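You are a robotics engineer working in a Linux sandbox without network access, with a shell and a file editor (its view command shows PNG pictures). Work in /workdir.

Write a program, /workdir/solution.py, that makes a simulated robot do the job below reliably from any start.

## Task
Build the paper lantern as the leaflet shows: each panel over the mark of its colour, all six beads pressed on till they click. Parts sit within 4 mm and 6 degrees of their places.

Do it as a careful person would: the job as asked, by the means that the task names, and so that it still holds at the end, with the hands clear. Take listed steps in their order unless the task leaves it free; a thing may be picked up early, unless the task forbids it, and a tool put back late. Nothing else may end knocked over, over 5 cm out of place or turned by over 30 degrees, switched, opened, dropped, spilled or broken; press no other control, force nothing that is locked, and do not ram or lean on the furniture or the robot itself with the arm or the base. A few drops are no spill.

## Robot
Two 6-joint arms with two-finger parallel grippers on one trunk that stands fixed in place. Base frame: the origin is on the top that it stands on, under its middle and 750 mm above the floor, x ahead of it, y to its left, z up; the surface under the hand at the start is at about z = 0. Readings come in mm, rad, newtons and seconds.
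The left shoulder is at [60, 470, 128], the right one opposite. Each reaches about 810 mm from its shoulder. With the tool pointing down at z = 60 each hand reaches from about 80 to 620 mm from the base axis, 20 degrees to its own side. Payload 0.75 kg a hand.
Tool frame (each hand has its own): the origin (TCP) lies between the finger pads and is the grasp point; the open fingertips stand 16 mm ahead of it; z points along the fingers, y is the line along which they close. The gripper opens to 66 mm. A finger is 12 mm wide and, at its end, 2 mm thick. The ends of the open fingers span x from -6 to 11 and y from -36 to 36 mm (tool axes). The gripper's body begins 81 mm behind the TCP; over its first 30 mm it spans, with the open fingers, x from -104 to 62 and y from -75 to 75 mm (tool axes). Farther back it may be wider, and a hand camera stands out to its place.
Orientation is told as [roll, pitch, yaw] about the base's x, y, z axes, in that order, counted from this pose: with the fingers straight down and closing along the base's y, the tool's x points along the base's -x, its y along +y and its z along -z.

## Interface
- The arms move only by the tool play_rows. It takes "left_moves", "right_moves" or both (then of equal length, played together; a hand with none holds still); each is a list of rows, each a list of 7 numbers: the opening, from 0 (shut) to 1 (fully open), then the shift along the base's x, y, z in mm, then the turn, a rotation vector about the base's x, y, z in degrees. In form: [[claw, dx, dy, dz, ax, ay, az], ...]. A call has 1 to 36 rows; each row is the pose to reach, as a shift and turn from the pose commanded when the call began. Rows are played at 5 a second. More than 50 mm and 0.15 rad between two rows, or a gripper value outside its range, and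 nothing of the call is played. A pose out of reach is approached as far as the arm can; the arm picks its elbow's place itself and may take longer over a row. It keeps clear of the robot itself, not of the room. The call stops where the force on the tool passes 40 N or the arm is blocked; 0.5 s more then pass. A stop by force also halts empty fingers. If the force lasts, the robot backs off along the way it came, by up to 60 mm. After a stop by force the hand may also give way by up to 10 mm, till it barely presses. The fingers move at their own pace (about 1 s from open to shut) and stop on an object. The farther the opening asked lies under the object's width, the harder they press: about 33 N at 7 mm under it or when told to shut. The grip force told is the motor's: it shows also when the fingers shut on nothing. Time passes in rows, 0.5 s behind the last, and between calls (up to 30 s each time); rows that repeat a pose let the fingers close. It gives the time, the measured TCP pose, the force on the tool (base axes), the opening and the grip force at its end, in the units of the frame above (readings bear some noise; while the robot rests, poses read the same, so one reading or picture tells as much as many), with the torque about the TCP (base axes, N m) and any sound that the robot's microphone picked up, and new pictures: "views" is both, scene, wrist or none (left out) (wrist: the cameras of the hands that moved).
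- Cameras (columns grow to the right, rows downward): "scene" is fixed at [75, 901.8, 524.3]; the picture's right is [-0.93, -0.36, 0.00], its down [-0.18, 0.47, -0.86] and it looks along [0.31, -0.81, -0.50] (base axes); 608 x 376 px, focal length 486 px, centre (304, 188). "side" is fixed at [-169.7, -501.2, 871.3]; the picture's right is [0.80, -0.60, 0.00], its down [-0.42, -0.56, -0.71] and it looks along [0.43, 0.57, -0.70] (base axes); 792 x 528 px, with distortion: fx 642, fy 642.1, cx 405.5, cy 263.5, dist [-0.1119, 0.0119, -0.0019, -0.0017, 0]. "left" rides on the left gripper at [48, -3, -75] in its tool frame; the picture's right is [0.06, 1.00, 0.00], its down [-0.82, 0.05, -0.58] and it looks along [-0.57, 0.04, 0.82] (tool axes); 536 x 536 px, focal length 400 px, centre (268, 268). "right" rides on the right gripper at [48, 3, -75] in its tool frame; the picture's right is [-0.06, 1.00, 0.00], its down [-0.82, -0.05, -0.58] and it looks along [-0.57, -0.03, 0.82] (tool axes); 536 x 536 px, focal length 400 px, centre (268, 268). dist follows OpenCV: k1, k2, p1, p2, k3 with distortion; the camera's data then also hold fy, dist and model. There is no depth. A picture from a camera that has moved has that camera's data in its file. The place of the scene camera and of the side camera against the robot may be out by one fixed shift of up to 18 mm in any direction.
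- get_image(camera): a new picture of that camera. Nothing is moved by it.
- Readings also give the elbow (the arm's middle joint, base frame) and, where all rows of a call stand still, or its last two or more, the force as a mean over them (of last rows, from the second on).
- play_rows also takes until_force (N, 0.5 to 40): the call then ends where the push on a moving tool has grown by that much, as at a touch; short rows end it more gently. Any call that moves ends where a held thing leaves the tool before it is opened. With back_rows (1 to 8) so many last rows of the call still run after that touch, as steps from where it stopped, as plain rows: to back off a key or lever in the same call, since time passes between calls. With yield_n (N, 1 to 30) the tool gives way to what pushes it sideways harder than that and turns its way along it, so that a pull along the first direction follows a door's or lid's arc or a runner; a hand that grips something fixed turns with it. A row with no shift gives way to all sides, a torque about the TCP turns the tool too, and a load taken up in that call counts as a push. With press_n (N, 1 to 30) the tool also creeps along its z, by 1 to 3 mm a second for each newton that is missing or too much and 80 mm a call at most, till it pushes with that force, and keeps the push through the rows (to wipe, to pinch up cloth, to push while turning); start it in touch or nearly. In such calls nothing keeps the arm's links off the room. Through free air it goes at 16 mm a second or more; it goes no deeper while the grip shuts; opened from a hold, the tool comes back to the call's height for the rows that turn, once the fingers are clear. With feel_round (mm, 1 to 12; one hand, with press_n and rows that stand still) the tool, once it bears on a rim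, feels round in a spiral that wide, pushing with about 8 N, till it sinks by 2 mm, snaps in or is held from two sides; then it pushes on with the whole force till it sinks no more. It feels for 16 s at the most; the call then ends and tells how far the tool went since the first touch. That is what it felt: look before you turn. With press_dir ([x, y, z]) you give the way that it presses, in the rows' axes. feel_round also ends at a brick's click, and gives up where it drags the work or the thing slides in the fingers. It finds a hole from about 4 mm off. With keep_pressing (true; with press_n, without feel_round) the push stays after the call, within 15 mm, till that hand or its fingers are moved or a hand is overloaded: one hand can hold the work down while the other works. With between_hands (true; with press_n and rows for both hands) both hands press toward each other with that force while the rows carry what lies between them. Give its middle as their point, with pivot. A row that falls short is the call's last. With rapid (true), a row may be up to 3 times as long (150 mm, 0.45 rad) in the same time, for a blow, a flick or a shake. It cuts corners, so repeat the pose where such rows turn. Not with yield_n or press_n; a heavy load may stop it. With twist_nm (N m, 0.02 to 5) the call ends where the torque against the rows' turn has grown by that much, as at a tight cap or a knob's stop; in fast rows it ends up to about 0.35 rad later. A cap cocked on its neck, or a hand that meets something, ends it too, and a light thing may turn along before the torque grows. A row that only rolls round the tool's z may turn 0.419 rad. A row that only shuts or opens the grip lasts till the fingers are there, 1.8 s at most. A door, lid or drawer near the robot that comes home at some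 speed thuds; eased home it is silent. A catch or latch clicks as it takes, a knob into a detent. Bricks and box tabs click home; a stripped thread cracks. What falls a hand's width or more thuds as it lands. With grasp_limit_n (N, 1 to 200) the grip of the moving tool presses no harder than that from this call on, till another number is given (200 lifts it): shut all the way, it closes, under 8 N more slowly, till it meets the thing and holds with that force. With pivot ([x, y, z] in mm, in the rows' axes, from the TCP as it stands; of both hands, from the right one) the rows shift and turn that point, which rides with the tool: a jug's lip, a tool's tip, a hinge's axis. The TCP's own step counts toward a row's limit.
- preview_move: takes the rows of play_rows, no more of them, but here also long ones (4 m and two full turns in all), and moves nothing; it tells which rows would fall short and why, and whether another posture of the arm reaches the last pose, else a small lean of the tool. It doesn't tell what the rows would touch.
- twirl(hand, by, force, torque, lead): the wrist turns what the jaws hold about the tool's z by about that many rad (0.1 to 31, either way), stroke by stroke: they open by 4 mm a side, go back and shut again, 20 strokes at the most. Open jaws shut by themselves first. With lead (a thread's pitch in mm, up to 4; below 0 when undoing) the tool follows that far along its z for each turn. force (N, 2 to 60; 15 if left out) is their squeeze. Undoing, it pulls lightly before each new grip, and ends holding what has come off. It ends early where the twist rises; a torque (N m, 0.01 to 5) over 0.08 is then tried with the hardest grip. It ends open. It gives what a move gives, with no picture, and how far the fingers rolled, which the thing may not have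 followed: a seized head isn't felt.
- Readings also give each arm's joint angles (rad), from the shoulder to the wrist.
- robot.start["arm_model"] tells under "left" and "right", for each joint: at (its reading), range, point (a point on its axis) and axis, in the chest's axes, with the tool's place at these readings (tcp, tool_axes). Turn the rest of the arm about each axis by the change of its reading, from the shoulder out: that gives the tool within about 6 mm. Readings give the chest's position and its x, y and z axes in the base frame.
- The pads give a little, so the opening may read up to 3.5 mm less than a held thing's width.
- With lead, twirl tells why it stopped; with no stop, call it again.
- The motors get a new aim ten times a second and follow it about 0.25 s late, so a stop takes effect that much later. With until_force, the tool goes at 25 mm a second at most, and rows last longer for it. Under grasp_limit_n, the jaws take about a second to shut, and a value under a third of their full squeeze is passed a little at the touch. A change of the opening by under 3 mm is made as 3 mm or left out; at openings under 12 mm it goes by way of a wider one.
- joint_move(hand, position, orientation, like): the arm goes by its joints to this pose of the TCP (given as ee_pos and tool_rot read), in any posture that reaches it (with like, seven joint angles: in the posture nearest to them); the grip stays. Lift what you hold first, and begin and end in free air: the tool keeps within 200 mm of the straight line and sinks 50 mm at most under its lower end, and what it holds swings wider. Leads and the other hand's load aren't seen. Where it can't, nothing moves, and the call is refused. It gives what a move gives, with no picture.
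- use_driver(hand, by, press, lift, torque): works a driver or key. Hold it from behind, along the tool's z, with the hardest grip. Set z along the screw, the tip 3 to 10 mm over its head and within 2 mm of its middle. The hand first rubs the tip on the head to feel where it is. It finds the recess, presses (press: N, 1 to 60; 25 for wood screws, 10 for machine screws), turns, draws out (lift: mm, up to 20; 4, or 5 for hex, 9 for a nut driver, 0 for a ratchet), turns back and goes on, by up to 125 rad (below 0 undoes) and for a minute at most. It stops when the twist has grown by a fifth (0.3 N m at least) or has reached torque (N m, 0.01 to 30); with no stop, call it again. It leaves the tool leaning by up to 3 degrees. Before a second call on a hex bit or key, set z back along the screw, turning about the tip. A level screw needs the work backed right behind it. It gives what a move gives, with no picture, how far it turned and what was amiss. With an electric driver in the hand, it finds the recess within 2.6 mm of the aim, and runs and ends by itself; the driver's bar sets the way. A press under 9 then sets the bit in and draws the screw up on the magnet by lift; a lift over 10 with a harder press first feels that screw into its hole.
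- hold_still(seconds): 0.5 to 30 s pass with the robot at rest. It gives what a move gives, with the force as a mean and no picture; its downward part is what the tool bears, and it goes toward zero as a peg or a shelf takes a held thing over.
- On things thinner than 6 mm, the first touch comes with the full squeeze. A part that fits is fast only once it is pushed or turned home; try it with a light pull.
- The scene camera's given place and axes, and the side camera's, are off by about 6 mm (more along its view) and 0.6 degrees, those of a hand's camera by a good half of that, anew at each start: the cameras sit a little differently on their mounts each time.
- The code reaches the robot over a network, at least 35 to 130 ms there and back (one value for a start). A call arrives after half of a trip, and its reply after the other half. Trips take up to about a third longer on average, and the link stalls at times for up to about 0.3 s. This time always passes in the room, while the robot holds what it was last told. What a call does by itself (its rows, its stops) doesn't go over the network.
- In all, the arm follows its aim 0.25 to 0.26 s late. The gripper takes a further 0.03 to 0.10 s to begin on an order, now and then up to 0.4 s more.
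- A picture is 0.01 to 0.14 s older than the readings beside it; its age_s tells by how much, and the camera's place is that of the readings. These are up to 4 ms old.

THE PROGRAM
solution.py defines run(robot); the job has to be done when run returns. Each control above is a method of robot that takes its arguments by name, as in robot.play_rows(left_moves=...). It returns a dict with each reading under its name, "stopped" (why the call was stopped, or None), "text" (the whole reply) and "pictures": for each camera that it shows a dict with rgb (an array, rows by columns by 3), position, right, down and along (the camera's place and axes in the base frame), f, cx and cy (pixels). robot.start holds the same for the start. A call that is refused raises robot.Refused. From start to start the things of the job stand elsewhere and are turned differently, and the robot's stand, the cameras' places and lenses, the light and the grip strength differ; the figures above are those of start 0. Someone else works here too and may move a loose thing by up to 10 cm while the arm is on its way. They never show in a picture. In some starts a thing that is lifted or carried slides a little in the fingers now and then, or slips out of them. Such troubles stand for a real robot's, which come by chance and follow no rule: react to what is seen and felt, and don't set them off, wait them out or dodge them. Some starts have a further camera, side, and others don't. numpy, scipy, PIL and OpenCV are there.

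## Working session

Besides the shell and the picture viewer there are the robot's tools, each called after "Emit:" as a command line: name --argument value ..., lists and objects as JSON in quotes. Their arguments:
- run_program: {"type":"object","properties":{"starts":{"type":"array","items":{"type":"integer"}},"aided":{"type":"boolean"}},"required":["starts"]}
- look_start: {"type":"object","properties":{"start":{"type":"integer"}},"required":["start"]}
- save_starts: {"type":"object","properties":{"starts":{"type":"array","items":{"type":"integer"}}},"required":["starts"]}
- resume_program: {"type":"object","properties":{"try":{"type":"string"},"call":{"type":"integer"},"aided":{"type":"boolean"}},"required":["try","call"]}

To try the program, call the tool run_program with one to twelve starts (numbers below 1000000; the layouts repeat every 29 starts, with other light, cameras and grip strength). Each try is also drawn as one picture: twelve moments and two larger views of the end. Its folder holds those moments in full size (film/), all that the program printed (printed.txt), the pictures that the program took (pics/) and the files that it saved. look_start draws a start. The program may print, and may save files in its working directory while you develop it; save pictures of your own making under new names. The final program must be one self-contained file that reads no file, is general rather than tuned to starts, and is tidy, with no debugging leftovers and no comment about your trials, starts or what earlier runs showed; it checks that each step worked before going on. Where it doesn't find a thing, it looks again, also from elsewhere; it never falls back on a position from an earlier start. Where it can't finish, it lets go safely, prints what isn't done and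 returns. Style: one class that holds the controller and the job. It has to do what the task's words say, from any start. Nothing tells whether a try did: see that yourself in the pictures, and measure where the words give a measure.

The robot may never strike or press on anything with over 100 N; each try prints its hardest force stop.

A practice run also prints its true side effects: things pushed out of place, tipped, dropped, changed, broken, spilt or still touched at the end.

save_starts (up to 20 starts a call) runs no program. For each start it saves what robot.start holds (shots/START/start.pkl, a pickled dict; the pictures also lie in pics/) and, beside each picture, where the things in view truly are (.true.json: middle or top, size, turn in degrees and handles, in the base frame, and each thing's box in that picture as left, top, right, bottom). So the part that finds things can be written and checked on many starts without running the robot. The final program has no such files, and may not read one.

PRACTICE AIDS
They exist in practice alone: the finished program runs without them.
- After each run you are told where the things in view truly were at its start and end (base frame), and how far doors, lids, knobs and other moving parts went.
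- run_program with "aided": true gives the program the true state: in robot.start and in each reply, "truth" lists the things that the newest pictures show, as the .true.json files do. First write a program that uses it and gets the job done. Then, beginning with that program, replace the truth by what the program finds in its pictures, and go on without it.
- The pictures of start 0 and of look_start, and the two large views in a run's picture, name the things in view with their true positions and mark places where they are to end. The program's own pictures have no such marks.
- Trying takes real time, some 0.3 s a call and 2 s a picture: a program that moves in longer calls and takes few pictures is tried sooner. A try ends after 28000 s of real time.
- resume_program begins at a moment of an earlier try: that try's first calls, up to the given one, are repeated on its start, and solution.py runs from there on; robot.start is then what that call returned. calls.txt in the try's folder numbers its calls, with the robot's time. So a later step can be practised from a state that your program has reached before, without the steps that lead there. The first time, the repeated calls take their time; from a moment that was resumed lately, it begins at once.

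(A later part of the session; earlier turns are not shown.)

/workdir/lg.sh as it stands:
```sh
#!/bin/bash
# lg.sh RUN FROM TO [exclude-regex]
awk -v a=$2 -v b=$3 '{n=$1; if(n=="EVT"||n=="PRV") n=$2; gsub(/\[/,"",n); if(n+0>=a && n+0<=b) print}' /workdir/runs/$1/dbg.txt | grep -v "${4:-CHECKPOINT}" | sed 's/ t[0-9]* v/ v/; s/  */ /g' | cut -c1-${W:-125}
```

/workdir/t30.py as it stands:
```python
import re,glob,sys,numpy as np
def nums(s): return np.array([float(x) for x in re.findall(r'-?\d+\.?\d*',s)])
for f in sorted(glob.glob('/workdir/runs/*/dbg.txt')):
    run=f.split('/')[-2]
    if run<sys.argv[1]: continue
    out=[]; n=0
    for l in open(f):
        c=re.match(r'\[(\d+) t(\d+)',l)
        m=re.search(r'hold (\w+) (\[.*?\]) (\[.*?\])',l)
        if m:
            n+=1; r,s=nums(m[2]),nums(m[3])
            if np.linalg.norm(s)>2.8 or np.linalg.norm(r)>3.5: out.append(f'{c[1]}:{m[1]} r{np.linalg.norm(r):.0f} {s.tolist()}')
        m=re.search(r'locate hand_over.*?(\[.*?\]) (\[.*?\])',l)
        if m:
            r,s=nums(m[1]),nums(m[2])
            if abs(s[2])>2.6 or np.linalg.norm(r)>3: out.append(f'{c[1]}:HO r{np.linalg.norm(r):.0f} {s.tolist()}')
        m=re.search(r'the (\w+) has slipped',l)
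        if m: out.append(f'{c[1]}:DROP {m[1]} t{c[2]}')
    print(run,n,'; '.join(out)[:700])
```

```bash
cd /workdir && cp lantern.py final_v5.py && cp lantern.py solution.py; W=170 ./lg.sh 089_start421 672 731 | grep -v ^PRV | cut -c1-170 | head -70; python3 t30.py 089
```

```text
[672 v149] grip left 0 -> 10.9 26.9
[673 v149] grip right 26.0 -> 25.9 0.3
[675 v149] grip right 66.0 -> 65.9 0.1
[682 v152] fit roof 1 share 0.39 good 34 [ 0. 0. -0.2] [-2. -0.9 -0.4]
[682 v152] fit roof 1 share 0.31 good 52 [-0. -0. -0.2] [ 0.7 -0.3 -0.8]
[682 v152] locate register roof 1 share 0.32 good 50 [-0. -0. -0.3] [ 0.8 -0.1 -0.8]
[682 v152] fit roof 1 share 0.32 good 54 [ 0. -0. 0.1] [ 0.7 -0.4 0. ]
[682 v152] locate register roof 1 share 0.32 good 54 [ 0. -0. 0.1] [ 0.8 -0.4 0. ]
[682 v152] locate check_hold panel 3 share 0.42 good 208 [ 0.6 -0.9 1.7] [-0. 2.7 1.4]
[682 v152] locate check_hold panel 3 share 0.42 good 210 [ 0.1 -0.2 -0. ] [ 0.1 0.2 -0.2]
[682 v152] hold panel [-1. -1.3 -1.5] [ 1.2 0.9 -1. ] open 10.9 z 153.1
[685 v152] settle 0.69 in 3
[686 v152] glide False [-18.3 -6.2 165.8] lag 13.5 [-2.1, -1.8, 18.1] open 10.9
[692 v155] fit roof 1 share 0.63 good 44 [ 0. 0. -0.] [ 0.3 0.1 -0.4]
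[692 v155] fit roof 1 share 0.37 good 54 [-0. -0. -0.3] [ 0.5 0.3 -0.4]
[692 v155] fit roof 1 share 0.38 good 63 [ 0. -0. -0.] [ 0.9 -0.3 0.2]
[692 v155] locate check_hold panel 3 share 0.41 good 200 [-0. -0.6 0.8] [ 1. -0. 0.1]
[692 v155] locate check_hold panel 3 share 0.40 good 196 [-0.1 0.2 -0.1] [-0.2 -0.2 0.1]
[692 v155] locate check_hold panel 3 share 0.41 good 200 [-0.1 -0.6 0.5] [ 1. -0.3 6.9]
[692 v155] locate check_hold panel 3 share 0.40 good 197 [ 0.1 -0. 0.2] [-0.1 0.3 0.1]
[692 v155] locate check_hold panel 3 share 0.35 good 168 [-0.2 -0.7 0.9] [ 3.8 1.2 -0.3]
[692 v155] locate check_hold panel 3 share 0.34 good 164 [-0.2 0. -0.1] [ 0.2 -0.3 0. ]
[692 v155] locate check_hold panel 3 share 0.32 good 155 [-0.3 -0.7 0.8] [4.4 1.2 5.5]
[692 v155] locate check_hold panel 3 share 0.35 good 168 [-0.3 -0. 0.5] [ 0. 0. -0.3]
[692 v155] hold panel [ 0.1 -0.5 -0.6] [ 0.5 -0. 0.2] open 10.9 z 153.3
[694 v155] settle 0.25 in 2
[695 v155] glide False [-17.9 -5.9 165.8] lag 13.0 [-2.3, -1.5, 14.1] open 10.9
[701 v158] fit roof 1 share 0.56 good 39 [ 0. 0. -0.1] [ 0.2 -0.2 -0.1]
[701 v158] fit roof 1 share 0.32 good 47 [-0. -0. -0.2] [ 0.4 0.3 -0.2]
[701 v158] locate register roof 1 share 0.34 good 49 [-0. -0. -0.1] [ 0.3 0.3 -0.3]
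[701 v158] fit roof 1 share 0.32 good 54 [ 0. -0. 0.2] [ 0.8 -0.1 0.6]
[701 v158] locate register roof 1 share 0.30 good 50 [ 0. -0. 0.2] [1. 0. 0.1]
[701 v158] locate check_hold panel 3 share 0.41 good 201 [ 0.2 -0.5 0.3] [1.6 0.7 0.5]
[701 v158] locate check_hold panel 3 share 0.40 good 199 [ 0. 0.1 -0.1] [-0.1 -0.1 0.2]
[701 v158] locate check_hold panel 3 share 0.40 good 195 [ 0.3 -0.6 0.4] [1.6 0.8 7.4]
[701 v158] locate check_hold panel 3 share 0.40 good 198 [ 0. 0.1 -0. ] [-0. 0.1 0. ]
[701 v158] locate check_hold panel 3 share 0.35 good 172 [-0.1 -0.9 1. ] [4.5 1.2 0.8]
[701 v158] locate check_hold panel 3 share 0.34 good 168 [-0. 0.2 0.2] [0.1 0.4 0.1]
[701 v158] locate check_hold panel 3 share 0.33 good 164 [-0.3 -0.7 1.1] [5. 2.2 5.1]
[701 v158] locate check_hold panel 3 share 0.35 good 170 [-0.1 -0.1 -0. ] [-0.5 -0.5 2.2]
[701 v158] hold panel [-0.1 -0.6 -0.3] [-0.6 0.2 -0.3] open 10.9 z 152.9
[702 v158] settle 0.55 in 1
[703 v158] glide False [-18.2 -5.6 165.7] lag 13.5 [-0.7, -1.9, 17.9] open 10.9
[704 v158] TROUBLE the panel does not enter the roof insert_panel:2096 < set_panel:1970 < build:2160
[715 v161] fit roof 1 share 0.56 good 38 [ 0. 0. -0.] [ 0.3 0.3 -0.2]
[715 v161] fit roof 1 share 0.35 good 50 [-0. -0. -0.1] [-0.1 0. -0.4]
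[715 v161] fit roof 1 share 0.37 good 63 [ 0. -0. 0.2] [ 0.4 -0.4 0.3]
[715 v161] locate check_hold panel 3 share 0.44 good 217 [ 0.2 -0.5 -0.2] [1.6 0.2 0.6]
[715 v161] hold panel [ 0.2 -0.5 0.2] [-0.4 0.1 0. ] open 10.9 z 152.9
[716 v161] settle 0.47 in 1
[717 v161] glide True [-19.4 -7. 155.5] lag 2.9 [0.4, -1.8, 2.6] open 10.9
[718 v161] glide True [-16.3 -6.2 151.9] lag -0.9 [0.5, -1.3, 2.1] open 10.9
[719 v161] glide False [-18.4 -8.9 158.2] lag 5.6 [-1.7, -2.9, 15.2] open 11.0
[720 v161] glide True [-19.3 -6.4 150.4] lag -2.3 [-2.5, 2.9, -3.7] open 10.9
[721 v161] glide False [-15.8 -7.8 158.3] lag 5.4 [-1.5, -3.5, 15.1] open 11.0
[722 v161] glide True [-16.2 -4.7 149.6] lag -3.4 [-1.6, 1.7, -3.0] open 10.9
[723 v161] glide False [-20.3 -11.2 158.1] lag 5.8 [-2.8, -3.1, 15.9] open 11.0
[724 v161] glide True [-21.6 -7.3 150.2] lag -2.2 [-1.4, 2.7, -3.1] open 10.9
[725 v161] glide True [-12.2 -4.4 155.3] lag 2.0 [-0.1, 0.0, 8.1] open 10.9
[726 v161] grip left 26.0 -> 25.2 0.1
[728 v162] locate verify panel 1 share 0.55 good 42 [0.1 1. 0.1] [-3.2 -1.4 1.7]
[730 v162] grip left 66.0 -> 65.9 0.0
089_start421 23 303:bead r1 [1.3, 0.1, -2.5]; 365:bead r4 [2.5, 0.1, -2.4]; 668:HO r2 [5.1, 0.6, -5.0]
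```

```bash
cd /workdir && cmp solution.py final_v5.py && echo same && wc -l solution.py && head -c 600 solution.py
```

```text
same
2173 solution.py
"""Builds the paper lantern: posts, candle, roof, beads, then the red, yellow and green panels."""
import functools
import itertools
import re
from types import SimpleNamespace as Record

import cv2
import numpy as np
from scipy.sparse.csgraph import dijkstra
from scipy.spatial import ConvexHull
from scipy.spatial.distance import cdist
from scipy.spatial.transform import Rotation

JOINTS = [0, 1, 3, 4, 5, 6]
UP = np.array([0.0, 0.0, 1.0])
OPENING = 66.0
BAND = np.array([4.0, 10.0, 8.0, 3.5, 3.5, 4.0]) / 1000    # half the dead band of each joint, rad
SAG = np.array([6.0, 20.0, 28.0, 8.0, 16.0,
```

Emit:
run_program --starts '[424,425,426,427,428,429,430,431,432,433,434,435]' --aided false

```text
start 424: the program ran to its end; ended at 1496 s after 901 calls; force stops 0; side effects: none; picture: runs/090_start424/film.png
truly, at the start (base frame, mm): lantern base middle [240.0, 178.0, 20.0], turned 101.0 degrees; bamboo post middle [464.0, 507.0, 90.0], turned -90.0 degrees; bamboo post middle [463.0, 432.0, 90.0], turned -90.0 degrees; bamboo post middle [463.0, 357.0, 90.0], turned -90.0 degrees; bamboo post middle [404.0, 507.0, 90.0], turned -90.0 degrees; bamboo post middle [403.0, 432.0, 90.0], turned -90.0 degrees; bamboo post middle [403.0, 357.0, 90.0], turned -90.0 degrees; battery candle middle [213.0, 398.0, 42.0], turned 138.0 degrees; lantern roof middle [262.0, -93.0, 30.0], turned 5.0 degrees; red lantern panel middle [489.0, -35.0, 84.0], turned -90.0 degrees; yellow lantern panel middle [443.0, -35.0, 84.0], turned -90.0 degrees; green lantern panel middle [397.0, -35.0, 84.0],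 turned -90.0 degrees; red lantern panel middle [443.0, -125.0, 84.0], turned -90.0 degrees; yellow lantern panel middle [397.0, -125.0, 84.0], turned -90.0 degrees; green lantern panel middle [489.0, -125.0, 84.0], turned -90.0 degrees; gold bead middle [424.0, 470.0, 18.0], turned 121.0 degrees
truly, at the end (base frame, mm): lantern base middle [240.0, 178.0, 20.0], turned 101.0 degrees; bamboo post middle [224.0, 258.0, 90.0], turned -129.0 degrees; bamboo post middle [302.0, 232.0, 90.0], turned -129.0 degrees; bamboo post middle [318.0, 151.0, 90.0], turned -129.0 degrees; bamboo post middle [162.0, 204.0, 90.0], turned -149.0 degrees; bamboo post middle [178.0, 124.0, 90.0], turned -169.0 degrees; bamboo post middle [255.0, 97.0, 90.0], turned -129.0 degrees; battery candle middle [239.0, 177.0, 66.0], turned -143.0 degrees; lantern roof middle [240.0, 178.0, 174.0], turned 41.0 degrees; red lantern panel middle [170.0, 164.0, 100.0], turned -79.0 degrees; yellow lantern panel middle [263.0, 245.0, 100.0], turned -19.0 degrees; green lantern panel middle [286.0, 125.0, 100.0], turned -139.0 degrees; red lantern panel middle [309.0, 191.0, 100.0], turned -79.0 degrees; yellow lantern panel middle [217.0, 111.0, 100.0], turned -19.0 degrees; green lantern panel middle [193.0, 232.0, 100.0], turned -139.0 degrees; gold bead middle [162.0, 205.0, 170.0], turned 8.0 degrees
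At 298 s: the fingers missed the candle
The lantern is built.

start 425: the program ran to its end; ended at 1398 s after 792 calls; force stops 0; side effects: none; picture: runs/090_start425/film.png
truly, at the start (base frame, mm): lantern base middle [228.0, 156.0, 20.0], turned 73.0 degrees; bamboo post middle [470.0, 505.0, 90.0], turned -90.0 degrees; bamboo post middle [470.0, 430.0, 90.0], turned -90.0 degrees; bamboo post middle [470.0, 355.0, 90.0], turned -90.0 degrees; bamboo post middle [410.0, 505.0, 90.0], turned -90.0 degrees; bamboo post middle [410.0, 430.0, 90.0], turned -90.0 degrees; bamboo post middle [410.0, 355.0, 90.0], turned -90.0 degrees; battery candle middle [342.0, 430.0, 42.0], turned 167.0 degrees; lantern roof middle [194.0, -166.0, 30.0], turned 91.0 degrees; red lantern panel middle [470.0, -57.0, 84.0], turned -89.0 degrees; yellow lantern panel middle [424.0, -58.0, 84.0], turned -89.0 degrees; green lantern panel middle [378.0, -59.0, 84.0], turned -89.0 degrees; red lantern panel middle [426.0, -148.0, 84.0], turned -89.0 degrees; yellow lantern panel middle [380.0, -149.0, 84.0], turned -89.0 degrees; green lantern panel middle [472.0, -147.0, 84.0], turned -89.0 degrees; gold bead middle [218.0, 560.0, 10.0], turned -169.0 degrees
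truly, at the end (base frame, mm): lantern base middle [229.0, 156.0, 20.0], turned 73.0 degrees; bamboo post middle [172.0, 216.0, 90.0], turned -157.0 degrees; bamboo post middle [149.0, 137.0, 90.0], turned -177.0 degrees; bamboo post middle [205.0, 78.0, 90.0], turned -157.0 degrees; bamboo post middle [252.0, 235.0, 90.0], turned -137.0 degrees; bamboo post middle [308.0, 175.0, 90.0], turned -157.0 degrees; bamboo post middle [285.0, 96.0, 90.0], turned -138.0 degrees; battery candle middle [229.0, 156.0, 66.0], turned 89.0 degrees; lantern roof middle [229.0, 156.0, 174.0], turned 133.0 degrees; red lantern panel middle [161.0, 177.0, 100.0], turned -108.0 degrees; yellow lantern panel middle [281.0, 205.0, 100.0], turned -47.0 degrees; green lantern panel middle [245.0, 87.0, 100.0], turned 13.0 degrees; red lantern panel middle [296.0, 135.0, 100.0], turned -108.0 degrees; yellow lantern panel middle [177.0, 108.0, 100.0], turned -47.0 degrees; green lantern panel middle [213.0, 226.0, 100.0], turned 13.0 degrees; gold bead middle [173.0, 216.0, 170.0], turned 31.0 degrees
The lantern is built.

start 426: the program ran to its end; ended at 1416 s after 817 calls; force stops 0; side effects: none; picture: runs/090_start426/film.png
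truly, at the start (base frame, mm): lantern base middle [261.0, 172.0, 20.0], turned 81.0 degrees; bamboo post middle [470.0, 505.0, 90.0], turned -90.0 degrees; bamboo post middle [470.0, 430.0, 90.0], turned -90.0 degrees; bamboo post middle [470.0, 355.0, 90.0], turned -90.0 degrees; bamboo post middle [410.0, 505.0, 90.0], turned -90.0 degrees; bamboo post middle [410.0, 430.0, 90.0], turned -90.0 degrees; bamboo post middle [410.0, 355.0, 90.0], turned -90.0 degrees; battery candle middle [210.0, 407.0, 42.0], turned 163.0 degrees; lantern roof middle [281.0, -124.0, 30.0], turned -91.0 degrees; red lantern panel middle [486.0, -84.0, 84.0], turned -91.0 degrees; yellow lantern panel middle [440.0, -82.0, 84.0], turned -91.0 degrees; green lantern panel middle [394.0, -81.0, 84.0], turned -91.0 degrees; red lantern panel middle [438.0, -172.0, 84.0], turned -91.0 degrees; yellow lantern panel middle [392.0, -171.0, 84.0], turned -91.0 degrees; green lantern panel middle [484.0, -173.0, 84.0], turned -91.0 degrees; gold bead middle [306.0, 559.0, 9.0], turned 173.0 degrees
truly, at the end (base frame, mm): lantern base middle [261.0, 172.0, 20.0], turned 81.0 degrees; bamboo post middle [198.0, 224.0, 90.0], turned -149.0 degrees; bamboo post middle [184.0, 143.0, 90.0], turned -169.0 degrees; bamboo post middle [247.0, 91.0, 90.0], turned -149.0 degrees; bamboo post middle [275.0, 253.0, 90.0], turned -130.0 degrees; bamboo post middle [338.0, 201.0, 90.0], turned -130.0 degrees; bamboo post middle [324.0, 120.0, 90.0], turned -129.0 degrees; battery candle middle [261.0, 171.0, 66.0], turned -142.0 degrees; lantern roof middle [261.0, 172.0, 174.0], turned -100.0 degrees; red lantern panel middle [191.0, 183.0, 100.0], turned -100.0 degrees; yellow lantern panel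 middle [306.0, 226.0, 100.0], turned -39.0 degrees; green lantern panel middle [286.0, 105.0, 100.0], turned 20.0 degrees; red lantern panel middle [331.0, 159.0, 100.0], turned -101.0 degrees; yellow lantern panel middle [216.0, 117.0, 100.0], turned -39.0 degrees; green lantern panel middle [236.0, 238.0, 100.0], turned 21.0 degrees; gold bead middle [276.0, 252.0, 170.0], turned -137.0 degrees
At 982 s: stopped on the way (None)
The lantern is built.

start 427: the program ran to its end; ended at 1541 s after 980 calls; force stops 0; side effects: none; picture: runs/090_start427/film.png
truly, at the start (base frame, mm): lantern base middle [266.0, 194.0, 20.0], turned 86.0 degrees; bamboo post middle [469.0, 506.0, 90.0], turned -90.0 degrees; bamboo post middle [469.0, 431.0, 90.0], turned -90.0 degrees; bamboo post middle [469.0, 356.0, 90.0], turned -90.0 degrees; bamboo post middle [409.0, 505.0, 90.0], turned -90.0 degrees; bamboo post middle [409.0, 430.0, 90.0], turned -90.0 degrees; bamboo post middle [409.0, 355.0, 90.0], turned -90.0 degrees; battery candle middle [279.0, 436.0, 42.0], turned -66.0 degrees; lantern roof middle [190.0, -152.0, 30.0], turned 167.0 degrees; red lantern panel middle [476.0, -60.0, 84.0], turned -88.0 degrees; yellow lantern panel middle [430.0, -62.0, 84.0], turned -88.0 degrees; green lantern panel middle [384.0, -64.0, 84.0], turned -88.0 degrees; red lantern panel middle [433.0, -152.0, 84.0], turned -88.0 degrees; yellow lantern panel middle [387.0, -154.0, 84.0], turned -88.0 degrees; green lantern panel middle [479.0, -150.0, 84.0], turned -88.0 degrees; gold bead middle [240.0, 382.0, 18.0], turned 43.0 degrees
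truly, at the end (base frame, mm): lantern base middle [266.0, 195.0, 20.0], turned 87.0 degrees; bamboo post middle [198.0, 240.0, 90.0], turned -164.0 degrees; bamboo post middle [193.0, 158.0, 90.0], turned -163.0 degrees; bamboo post middle [262.0, 113.0, 90.0], turned -143.0 degrees; bamboo post middle [272.0, 277.0, 90.0], turned -143.0 degrees; bamboo post middle [339.0, 232.0, 90.0], turned -123.0 degrees; bamboo post middle [335.0, 149.0, 90.0], turned -123.0 degrees; battery candle middle [267.0, 194.0, 66.0], turned -143.0 degrees; lantern roof middle [266.0, 195.0, 174.0], turned -153.0 degrees; red lantern panel middle [196.0, 198.0, 100.0], turned -93.0 degrees; yellow lantern panel middle [306.0, 254.0, 100.0], turned -33.0 degrees; green lantern panel middle [298.0, 132.0, 100.0], turned 27.0 degrees; red lantern panel middle [338.0, 190.0, 100.0], turned -95.0 degrees; yellow lantern panel middle [228.0, 136.0, 100.0], turned -33.0 degrees; green lantern panel middle [234.0, 257.0, 100.0], turned 26.0 degrees; gold bead middle [262.0, 113.0, 170.0], turned 8.0 degrees
The lantern is built.

start 428: the program ran to its end; ended at 1327 s after 702 calls; force stops 0; side effects: none; picture: runs/090_start428/film.png
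truly, at the start (base frame, mm): lantern base middle [236.0, 171.0, 20.0], turned -19.0 degrees; bamboo post middle [470.0, 505.0, 90.0], turned -90.0 degrees; bamboo post middle [470.0, 430.0, 90.0], turned -90.0 degrees; bamboo post middle [470.0, 355.0, 90.0], turned -90.0 degrees; bamboo post middle [410.0, 505.0, 90.0], turned -90.0 degrees; bamboo post middle [410.0, 430.0, 90.0], turned -90.0 degrees; bamboo post middle [410.0, 355.0, 90.0], turned -90.0 degrees; battery candle middle [294.0, 433.0, 42.0], turned -180.0 degrees; lantern roof middle [206.0, -87.0, 30.0], turned -1.0 degrees; red lantern panel middle [489.0, -35.0, 84.0], turned -90.0 degrees; yellow lantern panel middle [443.0, -35.0, 84.0], turned -90.0 degrees; green lantern panel middle [397.0, -35.0, 84.0], turned -90.0 degrees; red lantern panel middle [443.0, -125.0, 84.0], turned -90.0 degrees; yellow lantern panel middle [397.0, -125.0, 84.0], turned -90.0 degrees; green lantern panel middle [489.0, -125.0, 84.0], turned -90.0 degrees; gold bead middle [428.0, 467.0, 18.0], turned -48.0 degrees
truly, at the end (base frame, mm): lantern base middle [236.0, 171.0, 20.0], turned -19.0 degrees; bamboo post middle [220.0, 252.0, 90.0], turned -128.0 degrees; bamboo post middle [298.0, 225.0, 90.0], turned -136.0 degrees; bamboo post middle [314.0, 145.0, 90.0], turned -128.0 degrees; bamboo post middle [158.0, 197.0, 90.0], turned -168.0 degrees; bamboo post middle [174.0, 117.0, 90.0], turned -149.0 degrees; bamboo post middle [253.0, 91.0, 90.0], turned -136.0 degrees; battery candle middle [236.0, 171.0, 66.0], turned 151.0 degrees; lantern roof middle [236.0, 171.0, 174.0], turned 41.0 degrees; red lantern panel middle [259.0, 238.0, 100.0], turned -19.0 degrees; yellow lantern panel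 middle [189.0, 225.0, 100.0], turned -138.0 degrees; green lantern panel middle [305.0, 185.0, 100.0], turned -79.0 degrees; red lantern panel middle [214.0, 104.0, 100.0], turned -18.0 degrees; yellow lantern panel middle [283.0, 118.0, 100.0], turned -139.0 degrees; green lantern panel middle [166.0, 158.0, 100.0], turned -78.0 degrees; gold bead middle [298.0, 225.0, 170.0], turned -141.0 degrees
The lantern is built.

start 429: the program ran to its end; ended at 1392 s after 754 calls; force stops 0; side effects: none; picture: runs/090_start429/film.png
truly, at the start (base frame, mm): lantern base middle [271.0, 240.0, 20.0], turned -99.0 degrees; bamboo post middle [470.0, 555.0, 90.0], turned -90.0 degrees; bamboo post middle [470.0, 480.0, 90.0], turned -90.0 degrees; bamboo post middle [470.0, 405.0, 90.0], turned -90.0 degrees; bamboo post middle [410.0, 555.0, 90.0], turned -90.0 degrees; bamboo post middle [410.0, 480.0, 90.0], turned -90.0 degrees; bamboo post middle [410.0, 405.0, 90.0], turned -90.0 degrees; battery candle middle [201.0, 615.0, 34.0], turned 85.0 degrees; lantern roof middle [233.0, -39.0, 30.0], turned 0.0 degrees; red lantern panel middle [475.0, -13.0, 84.0], turned -86.0 degrees; yellow lantern panel middle [429.0, -17.0, 84.0], turned -86.0 degrees; green lantern panel middle [383.0, -20.0, 84.0], turned -86.0 degrees; red lantern panel middle [436.0, -106.0, 84.0], turned -86.0 degrees; yellow lantern panel middle [390.0, -110.0, 84.0], turned -86.0 degrees; green lantern panel middle [482.0, -103.0, 84.0], turned -86.0 degrees; gold bead middle [287.0, 463.0, 18.0], turned -155.0 degrees
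truly, at the end (base frame, mm): lantern base middle [271.0, 240.0, 20.0], turned -99.0 degrees; bamboo post middle [207.0, 292.0, 90.0], turned -149.0 degrees; bamboo post middle [194.0, 211.0, 90.0], turned -157.0 degrees; bamboo post middle [258.0, 160.0, 90.0], turned -130.0 degrees; bamboo post middle [283.0, 321.0, 90.0], turned -149.0 degrees; bamboo post middle [347.0, 270.0, 90.0], turned -129.0 degrees; bamboo post middle [335.0, 188.0, 90.0], turned -129.0 degrees; battery candle middle [271.0, 240.0, 66.0], turned -36.0 degrees; lantern roof middle [271.0, 240.0, 174.0], turned 21.0 degrees; red lantern panel middle [200.0, 251.0, 100.0], turned -99.0 degrees; yellow lantern panel middle [316.0, 295.0, 100.0], turned -39.0 degrees; green lantern panel middle [296.0, 174.0, 100.0], turned 21.0 degrees; red lantern panel middle [340.0, 230.0, 100.0], turned -99.0 degrees; yellow lantern panel middle [226.0, 185.0, 100.0], turned -38.0 degrees; green lantern panel middle [244.0, 307.0, 100.0], turned 21.0 degrees; gold bead middle [347.0, 270.0, 170.0], turned 176.0 degrees
At 1263 s: no clear way
The lantern is built.

start 430: the program ran to its end; ended at 1585 s after 808 calls; force stops 0; side effects: none; picture: runs/090_start430/film.png
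truly, at the start (base frame, mm): lantern base middle [293.0, 169.0, 20.0], turned -88.0 degrees; bamboo post middle [450.0, 505.0, 90.0], turned -91.0 degrees; bamboo post middle [449.0, 430.0, 90.0], turned -91.0 degrees; bamboo post middle [449.0, 355.0, 90.0], turned -91.0 degrees; bamboo post middle [390.0, 505.0, 90.0], turned -91.0 degrees; bamboo post middle [389.0, 430.0, 90.0], turned -91.0 degrees; bamboo post middle [389.0, 355.0, 90.0], turned -91.0 degrees; battery candle middle [220.0, 334.0, 42.0], turned 78.0 degrees; lantern roof middle [201.0, -132.0, 30.0], turned -155.0 degrees; red lantern panel middle [489.0, -35.0, 84.0], turned -90.0 degrees; yellow lantern panel middle [443.0, -35.0, 84.0], turned -90.0 degrees; green lantern panel middle [397.0, -35.0, 84.0], turned -90.0 degrees; red lantern panel middle [443.0, -125.0, 84.0], turned -90.0 degrees; yellow lantern panel middle [397.0, -125.0, 84.0], turned -90.0 degrees; green lantern panel middle [489.0, -125.0, 84.0], turned -90.0 degrees; gold bead middle [270.0, 390.0, 18.0], turned -45.0 degrees
truly, at the end (base frame, mm): lantern base middle [290.0, 173.0, 20.0], turned -84.0 degrees; bamboo post middle [216.0, 207.0, 90.0], turned -155.0 degrees; bamboo post middle [224.0, 126.0, 90.0], turned -154.0 degrees; bamboo post middle [298.0, 92.0, 90.0], turned -135.0 degrees; bamboo post middle [282.0, 255.0, 90.0], turned -135.0 degrees; bamboo post middle [357.0, 221.0, 90.0], turned -135.0 degrees; bamboo post middle [365.0, 140.0, 90.0], turned -114.0 degrees; battery candle middle [290.0, 173.0, 66.0], turned 65.0 degrees; lantern roof middle [290.0, 173.0, 174.0], turned -144.0 degrees; red lantern panel middle [220.0, 167.0, 100.0], turned -85.0 degrees; yellow lantern panel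 middle [320.0, 238.0, 100.0], turned -25.0 degrees; green lantern panel middle [332.0, 116.0, 100.0], turned 35.0 degrees; red lantern panel middle [361.0, 181.0, 100.0], turned -85.0 degrees; yellow lantern panel middle [261.0, 109.0, 100.0], turned -24.0 degrees; green lantern panel middle [249.0, 231.0, 100.0], turned 35.0 degrees; gold bead middle [365.0, 141.0, 170.0], turned -76.0 degrees
At 1344 s: the panel does not enter the roof
At 1416 s: the panel does not enter the roof
The lantern is built.

start 431: the program ran to its end; ended at 1367 s after 708 calls; force stops 0; side effects: none; picture: runs/090_start431/film.png
truly, at the start (base frame, mm): lantern base middle [225.0, 229.0, 20.0], turned -168.0 degrees; bamboo post middle [470.0, 555.0, 90.0], turned -90.0 degrees; bamboo post middle [470.0, 480.0, 90.0], turned -90.0 degrees; bamboo post middle [470.0, 405.0, 90.0], turned -90.0 degrees; bamboo post middle [410.0, 555.0, 90.0], turned -90.0 degrees; bamboo post middle [410.0, 480.0, 90.0], turned -90.0 degrees; bamboo post middle [410.0, 405.0, 90.0], turned -90.0 degrees; battery candle middle [254.0, 614.0, 37.0], turned 103.0 degrees; lantern roof middle [225.0, -105.0, 30.0], turned 31.0 degrees; red lantern panel middle [462.0, 1.0, 84.0], turned -84.0 degrees; yellow lantern panel middle [416.0, -3.0, 84.0], turned -84.0 degrees; green lantern panel middle [370.0, -8.0, 84.0], turned -84.0 degrees; red lantern panel middle [425.0, -93.0, 84.0], turned -84.0 degrees; yellow lantern panel middle [379.0, -97.0, 84.0], turned -84.0 degrees; green lantern panel middle [471.0, -88.0, 84.0], turned -84.0 degrees; gold bead middle [312.0, 615.0, 10.0], turned -71.0 degrees
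truly, at the end (base frame, mm): lantern base middle [225.0, 229.0, 20.0], turned -168.0 degrees; bamboo post middle [170.0, 289.0, 90.0], turned -158.0 degrees; bamboo post middle [145.0, 211.0, 90.0], turned -159.0 degrees; bamboo post middle [199.0, 150.0, 90.0], turned -158.0 degrees; bamboo post middle [250.0, 306.0, 90.0], turned -138.0 degrees; bamboo post middle [305.0, 245.0, 90.0], turned -138.0 degrees; bamboo post middle [280.0, 167.0, 90.0], turned -119.0 degrees; battery candle middle [225.0, 228.0, 66.0], turned -4.0 degrees; lantern roof middle [225.0, 228.0, 174.0], turned 72.0 degrees; red lantern panel middle [210.0, 297.0, 100.0], turned 13.0 degrees; yellow lantern panel middle [157.0, 250.0, 100.0], turned -107.0 degrees; green lantern panel middle [172.0, 181.0, 100.0], turned -47.0 degrees; red lantern panel middle [240.0, 159.0, 100.0], turned 12.0 degrees; yellow lantern panel middle [292.0, 206.0, 100.0], turned -107.0 degrees; green lantern panel middle [277.0, 276.0, 100.0], turned -48.0 degrees; gold bead middle [170.0, 289.0, 170.0], turned -155.0 degrees
At 926 s: no clear way
The lantern is built.

start 432: the program ran to its end; ended at 1457 s after 757 calls; force stops 0; side effects: none; picture: runs/090_start432/film.png
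truly, at the start (base frame, mm): lantern base middle [301.0, 185.0, 20.0], turned -94.0 degrees; bamboo post middle [470.0, 505.0, 90.0], turned -90.0 degrees; bamboo post middle [470.0, 430.0, 90.0], turned -90.0 degrees; bamboo post middle [470.0, 355.0, 90.0], turned -90.0 degrees; bamboo post middle [410.0, 505.0, 90.0], turned -90.0 degrees; bamboo post middle [410.0, 430.0, 90.0], turned -90.0 degrees; bamboo post middle [410.0, 355.0, 90.0], turned -90.0 degrees; battery candle middle [219.0, 511.0, 42.0], turned 3.0 degrees; lantern roof middle [194.0, -111.0, 30.0], turned -129.0 degrees; red lantern panel middle [470.0, -48.0, 84.0], turned -85.0 degrees; yellow lantern panel middle [424.0, -52.0, 84.0], turned -85.0 degrees; green lantern panel middle [378.0, -56.0, 84.0], turned -85.0 degrees; red lantern panel middle [432.0, -142.0, 84.0], turned -85.0 degrees; yellow lantern panel middle [386.0, -146.0, 84.0], turned -85.0 degrees; green lantern panel middle [477.0, -138.0, 84.0], turned -85.0 degrees; gold bead middle [203.0, 346.0, 18.0], turned 167.0 degrees
truly, at the end (base frame, mm): lantern base middle [301.0, 185.0, 20.0], turned -94.0 degrees; bamboo post middle [233.0, 231.0, 90.0], turned -144.0 degrees; bamboo post middle [227.0, 149.0, 90.0], turned -147.0 degrees; bamboo post middle [296.0, 103.0, 90.0], turned -147.0 degrees; bamboo post middle [307.0, 267.0, 90.0], turned -124.0 degrees; bamboo post middle [375.0, 221.0, 90.0], turned -124.0 degrees; bamboo post middle [369.0, 139.0, 90.0], turned -124.0 degrees; battery candle middle [300.0, 184.0, 66.0], turned 26.0 degrees; lantern roof middle [301.0, 185.0, 174.0], turned -94.0 degrees; red lantern panel middle [230.0, 190.0, 100.0], turned -94.0 degrees; yellow lantern panel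 middle [340.0, 243.0, 100.0], turned -34.0 degrees; green lantern panel middle [332.0, 121.0, 100.0], turned 26.0 degrees; red lantern panel middle [372.0, 180.0, 100.0], turned -95.0 degrees; yellow lantern panel middle [261.0, 126.0, 100.0], turned -33.0 degrees; green lantern panel middle [269.0, 249.0, 100.0], turned 26.0 degrees; gold bead middle [369.0, 139.0, 170.0], turned 130.0 degrees
At 1314 s: no room to take the panel
The lantern is built.

start 433: the program ran to its end; ended at 1509 s after 925 calls; force stops 0; side effects: none; picture: runs/090_start433/film.png
truly, at the start (base frame, mm): lantern base middle [230.0, 154.0, 20.0], turned 5.0 degrees; bamboo post middle [470.0, 505.0, 90.0], turned -90.0 degrees; bamboo post middle [470.0, 430.0, 90.0], turned -90.0 degrees; bamboo post middle [470.0, 355.0, 90.0], turned -90.0 degrees; bamboo post middle [410.0, 505.0, 90.0], turned -90.0 degrees; bamboo post middle [410.0, 430.0, 90.0], turned -90.0 degrees; bamboo post middle [410.0, 355.0, 90.0], turned -90.0 degrees; battery candle middle [285.0, 389.0, 42.0], turned 155.0 degrees; lantern roof middle [225.0, -170.0, 30.0], turned 20.0 degrees; red lantern panel middle [480.0, -57.0, 84.0], turned -92.0 degrees; yellow lantern panel middle [434.0, -56.0, 84.0], turned -92.0 degrees; green lantern panel middle [388.0, -54.0, 84.0], turned -92.0 degrees; red lantern panel middle [431.0, -146.0, 84.0], turned -92.0 degrees; yellow lantern panel middle [385.0, -144.0, 84.0], turned -92.0 degrees; green lantern panel middle [477.0, -147.0, 84.0], turned -92.0 degrees; gold bead middle [424.0, 553.0, 9.0], turned 12.0 degrees
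truly, at the end (base frame, mm): lantern base middle [230.0, 154.0, 20.0], turned 5.0 degrees; bamboo post middle [183.0, 221.0, 90.0], turned -146.0 degrees; bamboo post middle [148.0, 147.0, 90.0], turned -165.0 degrees; bamboo post middle [194.0, 80.0, 90.0], turned -146.0 degrees; bamboo post middle [265.0, 228.0, 90.0], turned -145.0 degrees; bamboo post middle [311.0, 161.0, 90.0], turned -146.0 degrees; bamboo post middle [276.0, 86.0, 90.0], turned -129.0 degrees; battery candle middle [230.0, 153.0, 66.0], turned 104.0 degrees; lantern roof middle [229.0, 154.0, 174.0], turned 5.0 degrees; red lantern panel middle [223.0, 225.0, 100.0], turned 4.0 degrees; yellow lantern panel middle [165.0, 184.0, 100.0], turned -115.0 degrees; green lantern panel middle [171.0, 114.0, 100.0], turned -55.0 degrees; red lantern panel middle [235.0, 84.0, 100.0], turned 4.0 degrees; yellow lantern panel middle [293.0, 123.0, 100.0], turned -115.0 degrees; green lantern panel middle [288.0, 195.0, 100.0], turned -55.0 degrees; gold bead middle [183.0, 222.0, 170.0], turned 18.0 degrees
At 530 s: the bead is not where it was
The lantern is built.

start 434: the program ran to its end; ended at 1366 s after 724 calls; force stops 0; side effects: none; picture: runs/090_start434/film.png
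truly, at the start (base frame, mm): lantern base middle [276.0, 177.0, 20.0], turned -75.0 degrees; bamboo post middle [470.0, 505.0, 90.0], turned -90.0 degrees; bamboo post middle [470.0, 430.0, 90.0], turned -90.0 degrees; bamboo post middle [470.0, 355.0, 90.0], turned -90.0 degrees; bamboo post middle [410.0, 505.0, 90.0], turned -90.0 degrees; bamboo post middle [410.0, 430.0, 90.0], turned -90.0 degrees; bamboo post middle [410.0, 355.0, 90.0], turned -90.0 degrees; battery candle middle [265.0, 447.0, 42.0], turned 20.0 degrees; lantern roof middle [275.0, -108.0, 30.0], turned -91.0 degrees; red lantern panel middle [480.0, -66.0, 84.0], turned -91.0 degrees; yellow lantern panel middle [434.0, -66.0, 84.0], turned -91.0 degrees; green lantern panel middle [388.0, -65.0, 84.0], turned -91.0 degrees; red lantern panel middle [433.0, -156.0, 84.0], turned -91.0 degrees; yellow lantern panel middle [387.0, -155.0, 84.0], turned -91.0 degrees; green lantern panel middle [479.0, -156.0, 84.0], turned -91.0 degrees; gold bead middle [279.0, 330.0, 18.0], turned 153.0 degrees
truly, at the end (base frame, mm): lantern base middle [276.0, 177.0, 20.0], turned -75.0 degrees; bamboo post middle [254.0, 256.0, 90.0], turned -127.0 degrees; bamboo post middle [333.0, 235.0, 90.0], turned -127.0 degrees; bamboo post middle [355.0, 156.0, 90.0], turned -127.0 degrees; bamboo post middle [196.0, 198.0, 90.0], turned -145.0 degrees; bamboo post middle [218.0, 119.0, 90.0], turned -145.0 degrees; bamboo post middle [298.0, 98.0, 90.0], turned -143.0 degrees; battery candle middle [276.0, 177.0, 66.0], turned -3.0 degrees; lantern roof middle [275.0, 177.0, 174.0], turned -74.0 degrees; red lantern panel middle [207.0, 158.0, 100.0], turned -75.0 degrees; yellow lantern panel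 middle [293.0, 246.0, 100.0], turned -14.0 degrees; green lantern panel middle [326.0, 128.0, 100.0], turned -134.0 degrees; red lantern panel middle [344.0, 195.0, 100.0], turned -75.0 degrees; yellow lantern panel middle [258.0, 109.0, 100.0], turned -14.0 degrees; green lantern panel middle [225.0, 228.0, 100.0], turned -134.0 degrees; gold bead middle [298.0, 98.0, 170.0], turned 22.0 degrees
The lantern is built.

start 435: the program ran to its end; ended at 1477 s after 896 calls; force stops 0; side effects: none; picture: runs/090_start435/film.png
truly, at the start (base frame, mm): lantern base middle [234.0, 203.0, 20.0], turned -173.0 degrees; bamboo post middle [470.0, 505.0, 90.0], turned -90.0 degrees; bamboo post middle [470.0, 430.0, 90.0], turned -90.0 degrees; bamboo post middle [470.0, 355.0, 90.0], turned -90.0 degrees; bamboo post middle [410.0, 505.0, 90.0], turned -90.0 degrees; bamboo post middle [410.0, 430.0, 90.0], turned -90.0 degrees; bamboo post middle [410.0, 355.0, 90.0], turned -90.0 degrees; battery candle middle [300.0, 439.0, 42.0], turned -79.0 degrees; lantern roof middle [239.0, -147.0, 30.0], turned 104.0 degrees; red lantern panel middle [468.0, -69.0, 84.0], turned -90.0 degrees; yellow lantern panel middle [422.0, -69.0, 84.0], turned -90.0 degrees; green lantern panel middle [376.0, -69.0, 84.0], turned -90.0 degrees; red lantern panel middle [422.0, -159.0, 84.0], turned -90.0 degrees; yellow lantern panel middle [376.0, -159.0, 84.0], turned -90.0 degrees; green lantern panel middle [468.0, -159.0, 84.0], turned -90.0 degrees; gold bead middle [358.0, 330.0, 18.0], turned 152.0 degrees
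truly, at the end (base frame, mm): lantern base middle [234.0, 203.0, 20.0], turned -173.0 degrees; bamboo post middle [185.0, 269.0, 90.0], turned -143.0 degrees; bamboo post middle [153.0, 193.0, 90.0], turned -163.0 degrees; bamboo post middle [202.0, 128.0, 90.0], turned -163.0 degrees; bamboo post middle [267.0, 278.0, 90.0], turned -123.0 degrees; bamboo post middle [316.0, 212.0, 90.0], turned -109.0 degrees; bamboo post middle [284.0, 137.0, 90.0], turned -128.0 degrees; battery candle middle [234.0, 202.0, 66.0], turned -163.0 degrees; lantern roof middle [234.0, 203.0, 174.0], turned 127.0 degrees; red lantern panel middle [226.0, 273.0, 100.0], turned 6.0 degrees; yellow lantern panel middle [169.0, 231.0, 100.0], turned -113.0 degrees; green lantern panel middle [177.0, 161.0, 100.0], turned -54.0 degrees; red lantern panel middle [243.0, 132.0, 100.0], turned 6.0 degrees; yellow lantern panel middle [299.0, 175.0, 100.0], turned -112.0 degrees; green lantern panel middle [290.0, 246.0, 100.0], turned -54.0 degrees; gold bead middle [284.0, 137.0, 170.0], turned 109.0 degrees
The lantern is built.
```

```bash
cd /workdir && ls runs/090_start430 runs/090_start430/film && cat runs/090_start430/printed.txt
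```

```text
runs/090_start430:
calls.txt
film
film.png
pics
printed.txt
solution.py

runs/090_start430/film:
00_0s.png
01_49s.png
02_98s.png
03_139s.png
04_218s.png
05_349s.png
06_553s.png
07_725s.png
08_904s.png
09_1062s.png
10_1320s.png
11_1585s.png
At 1344 s: the panel does not enter the roof
At 1416 s: the panel does not enter the roof
The lantern is built.
```

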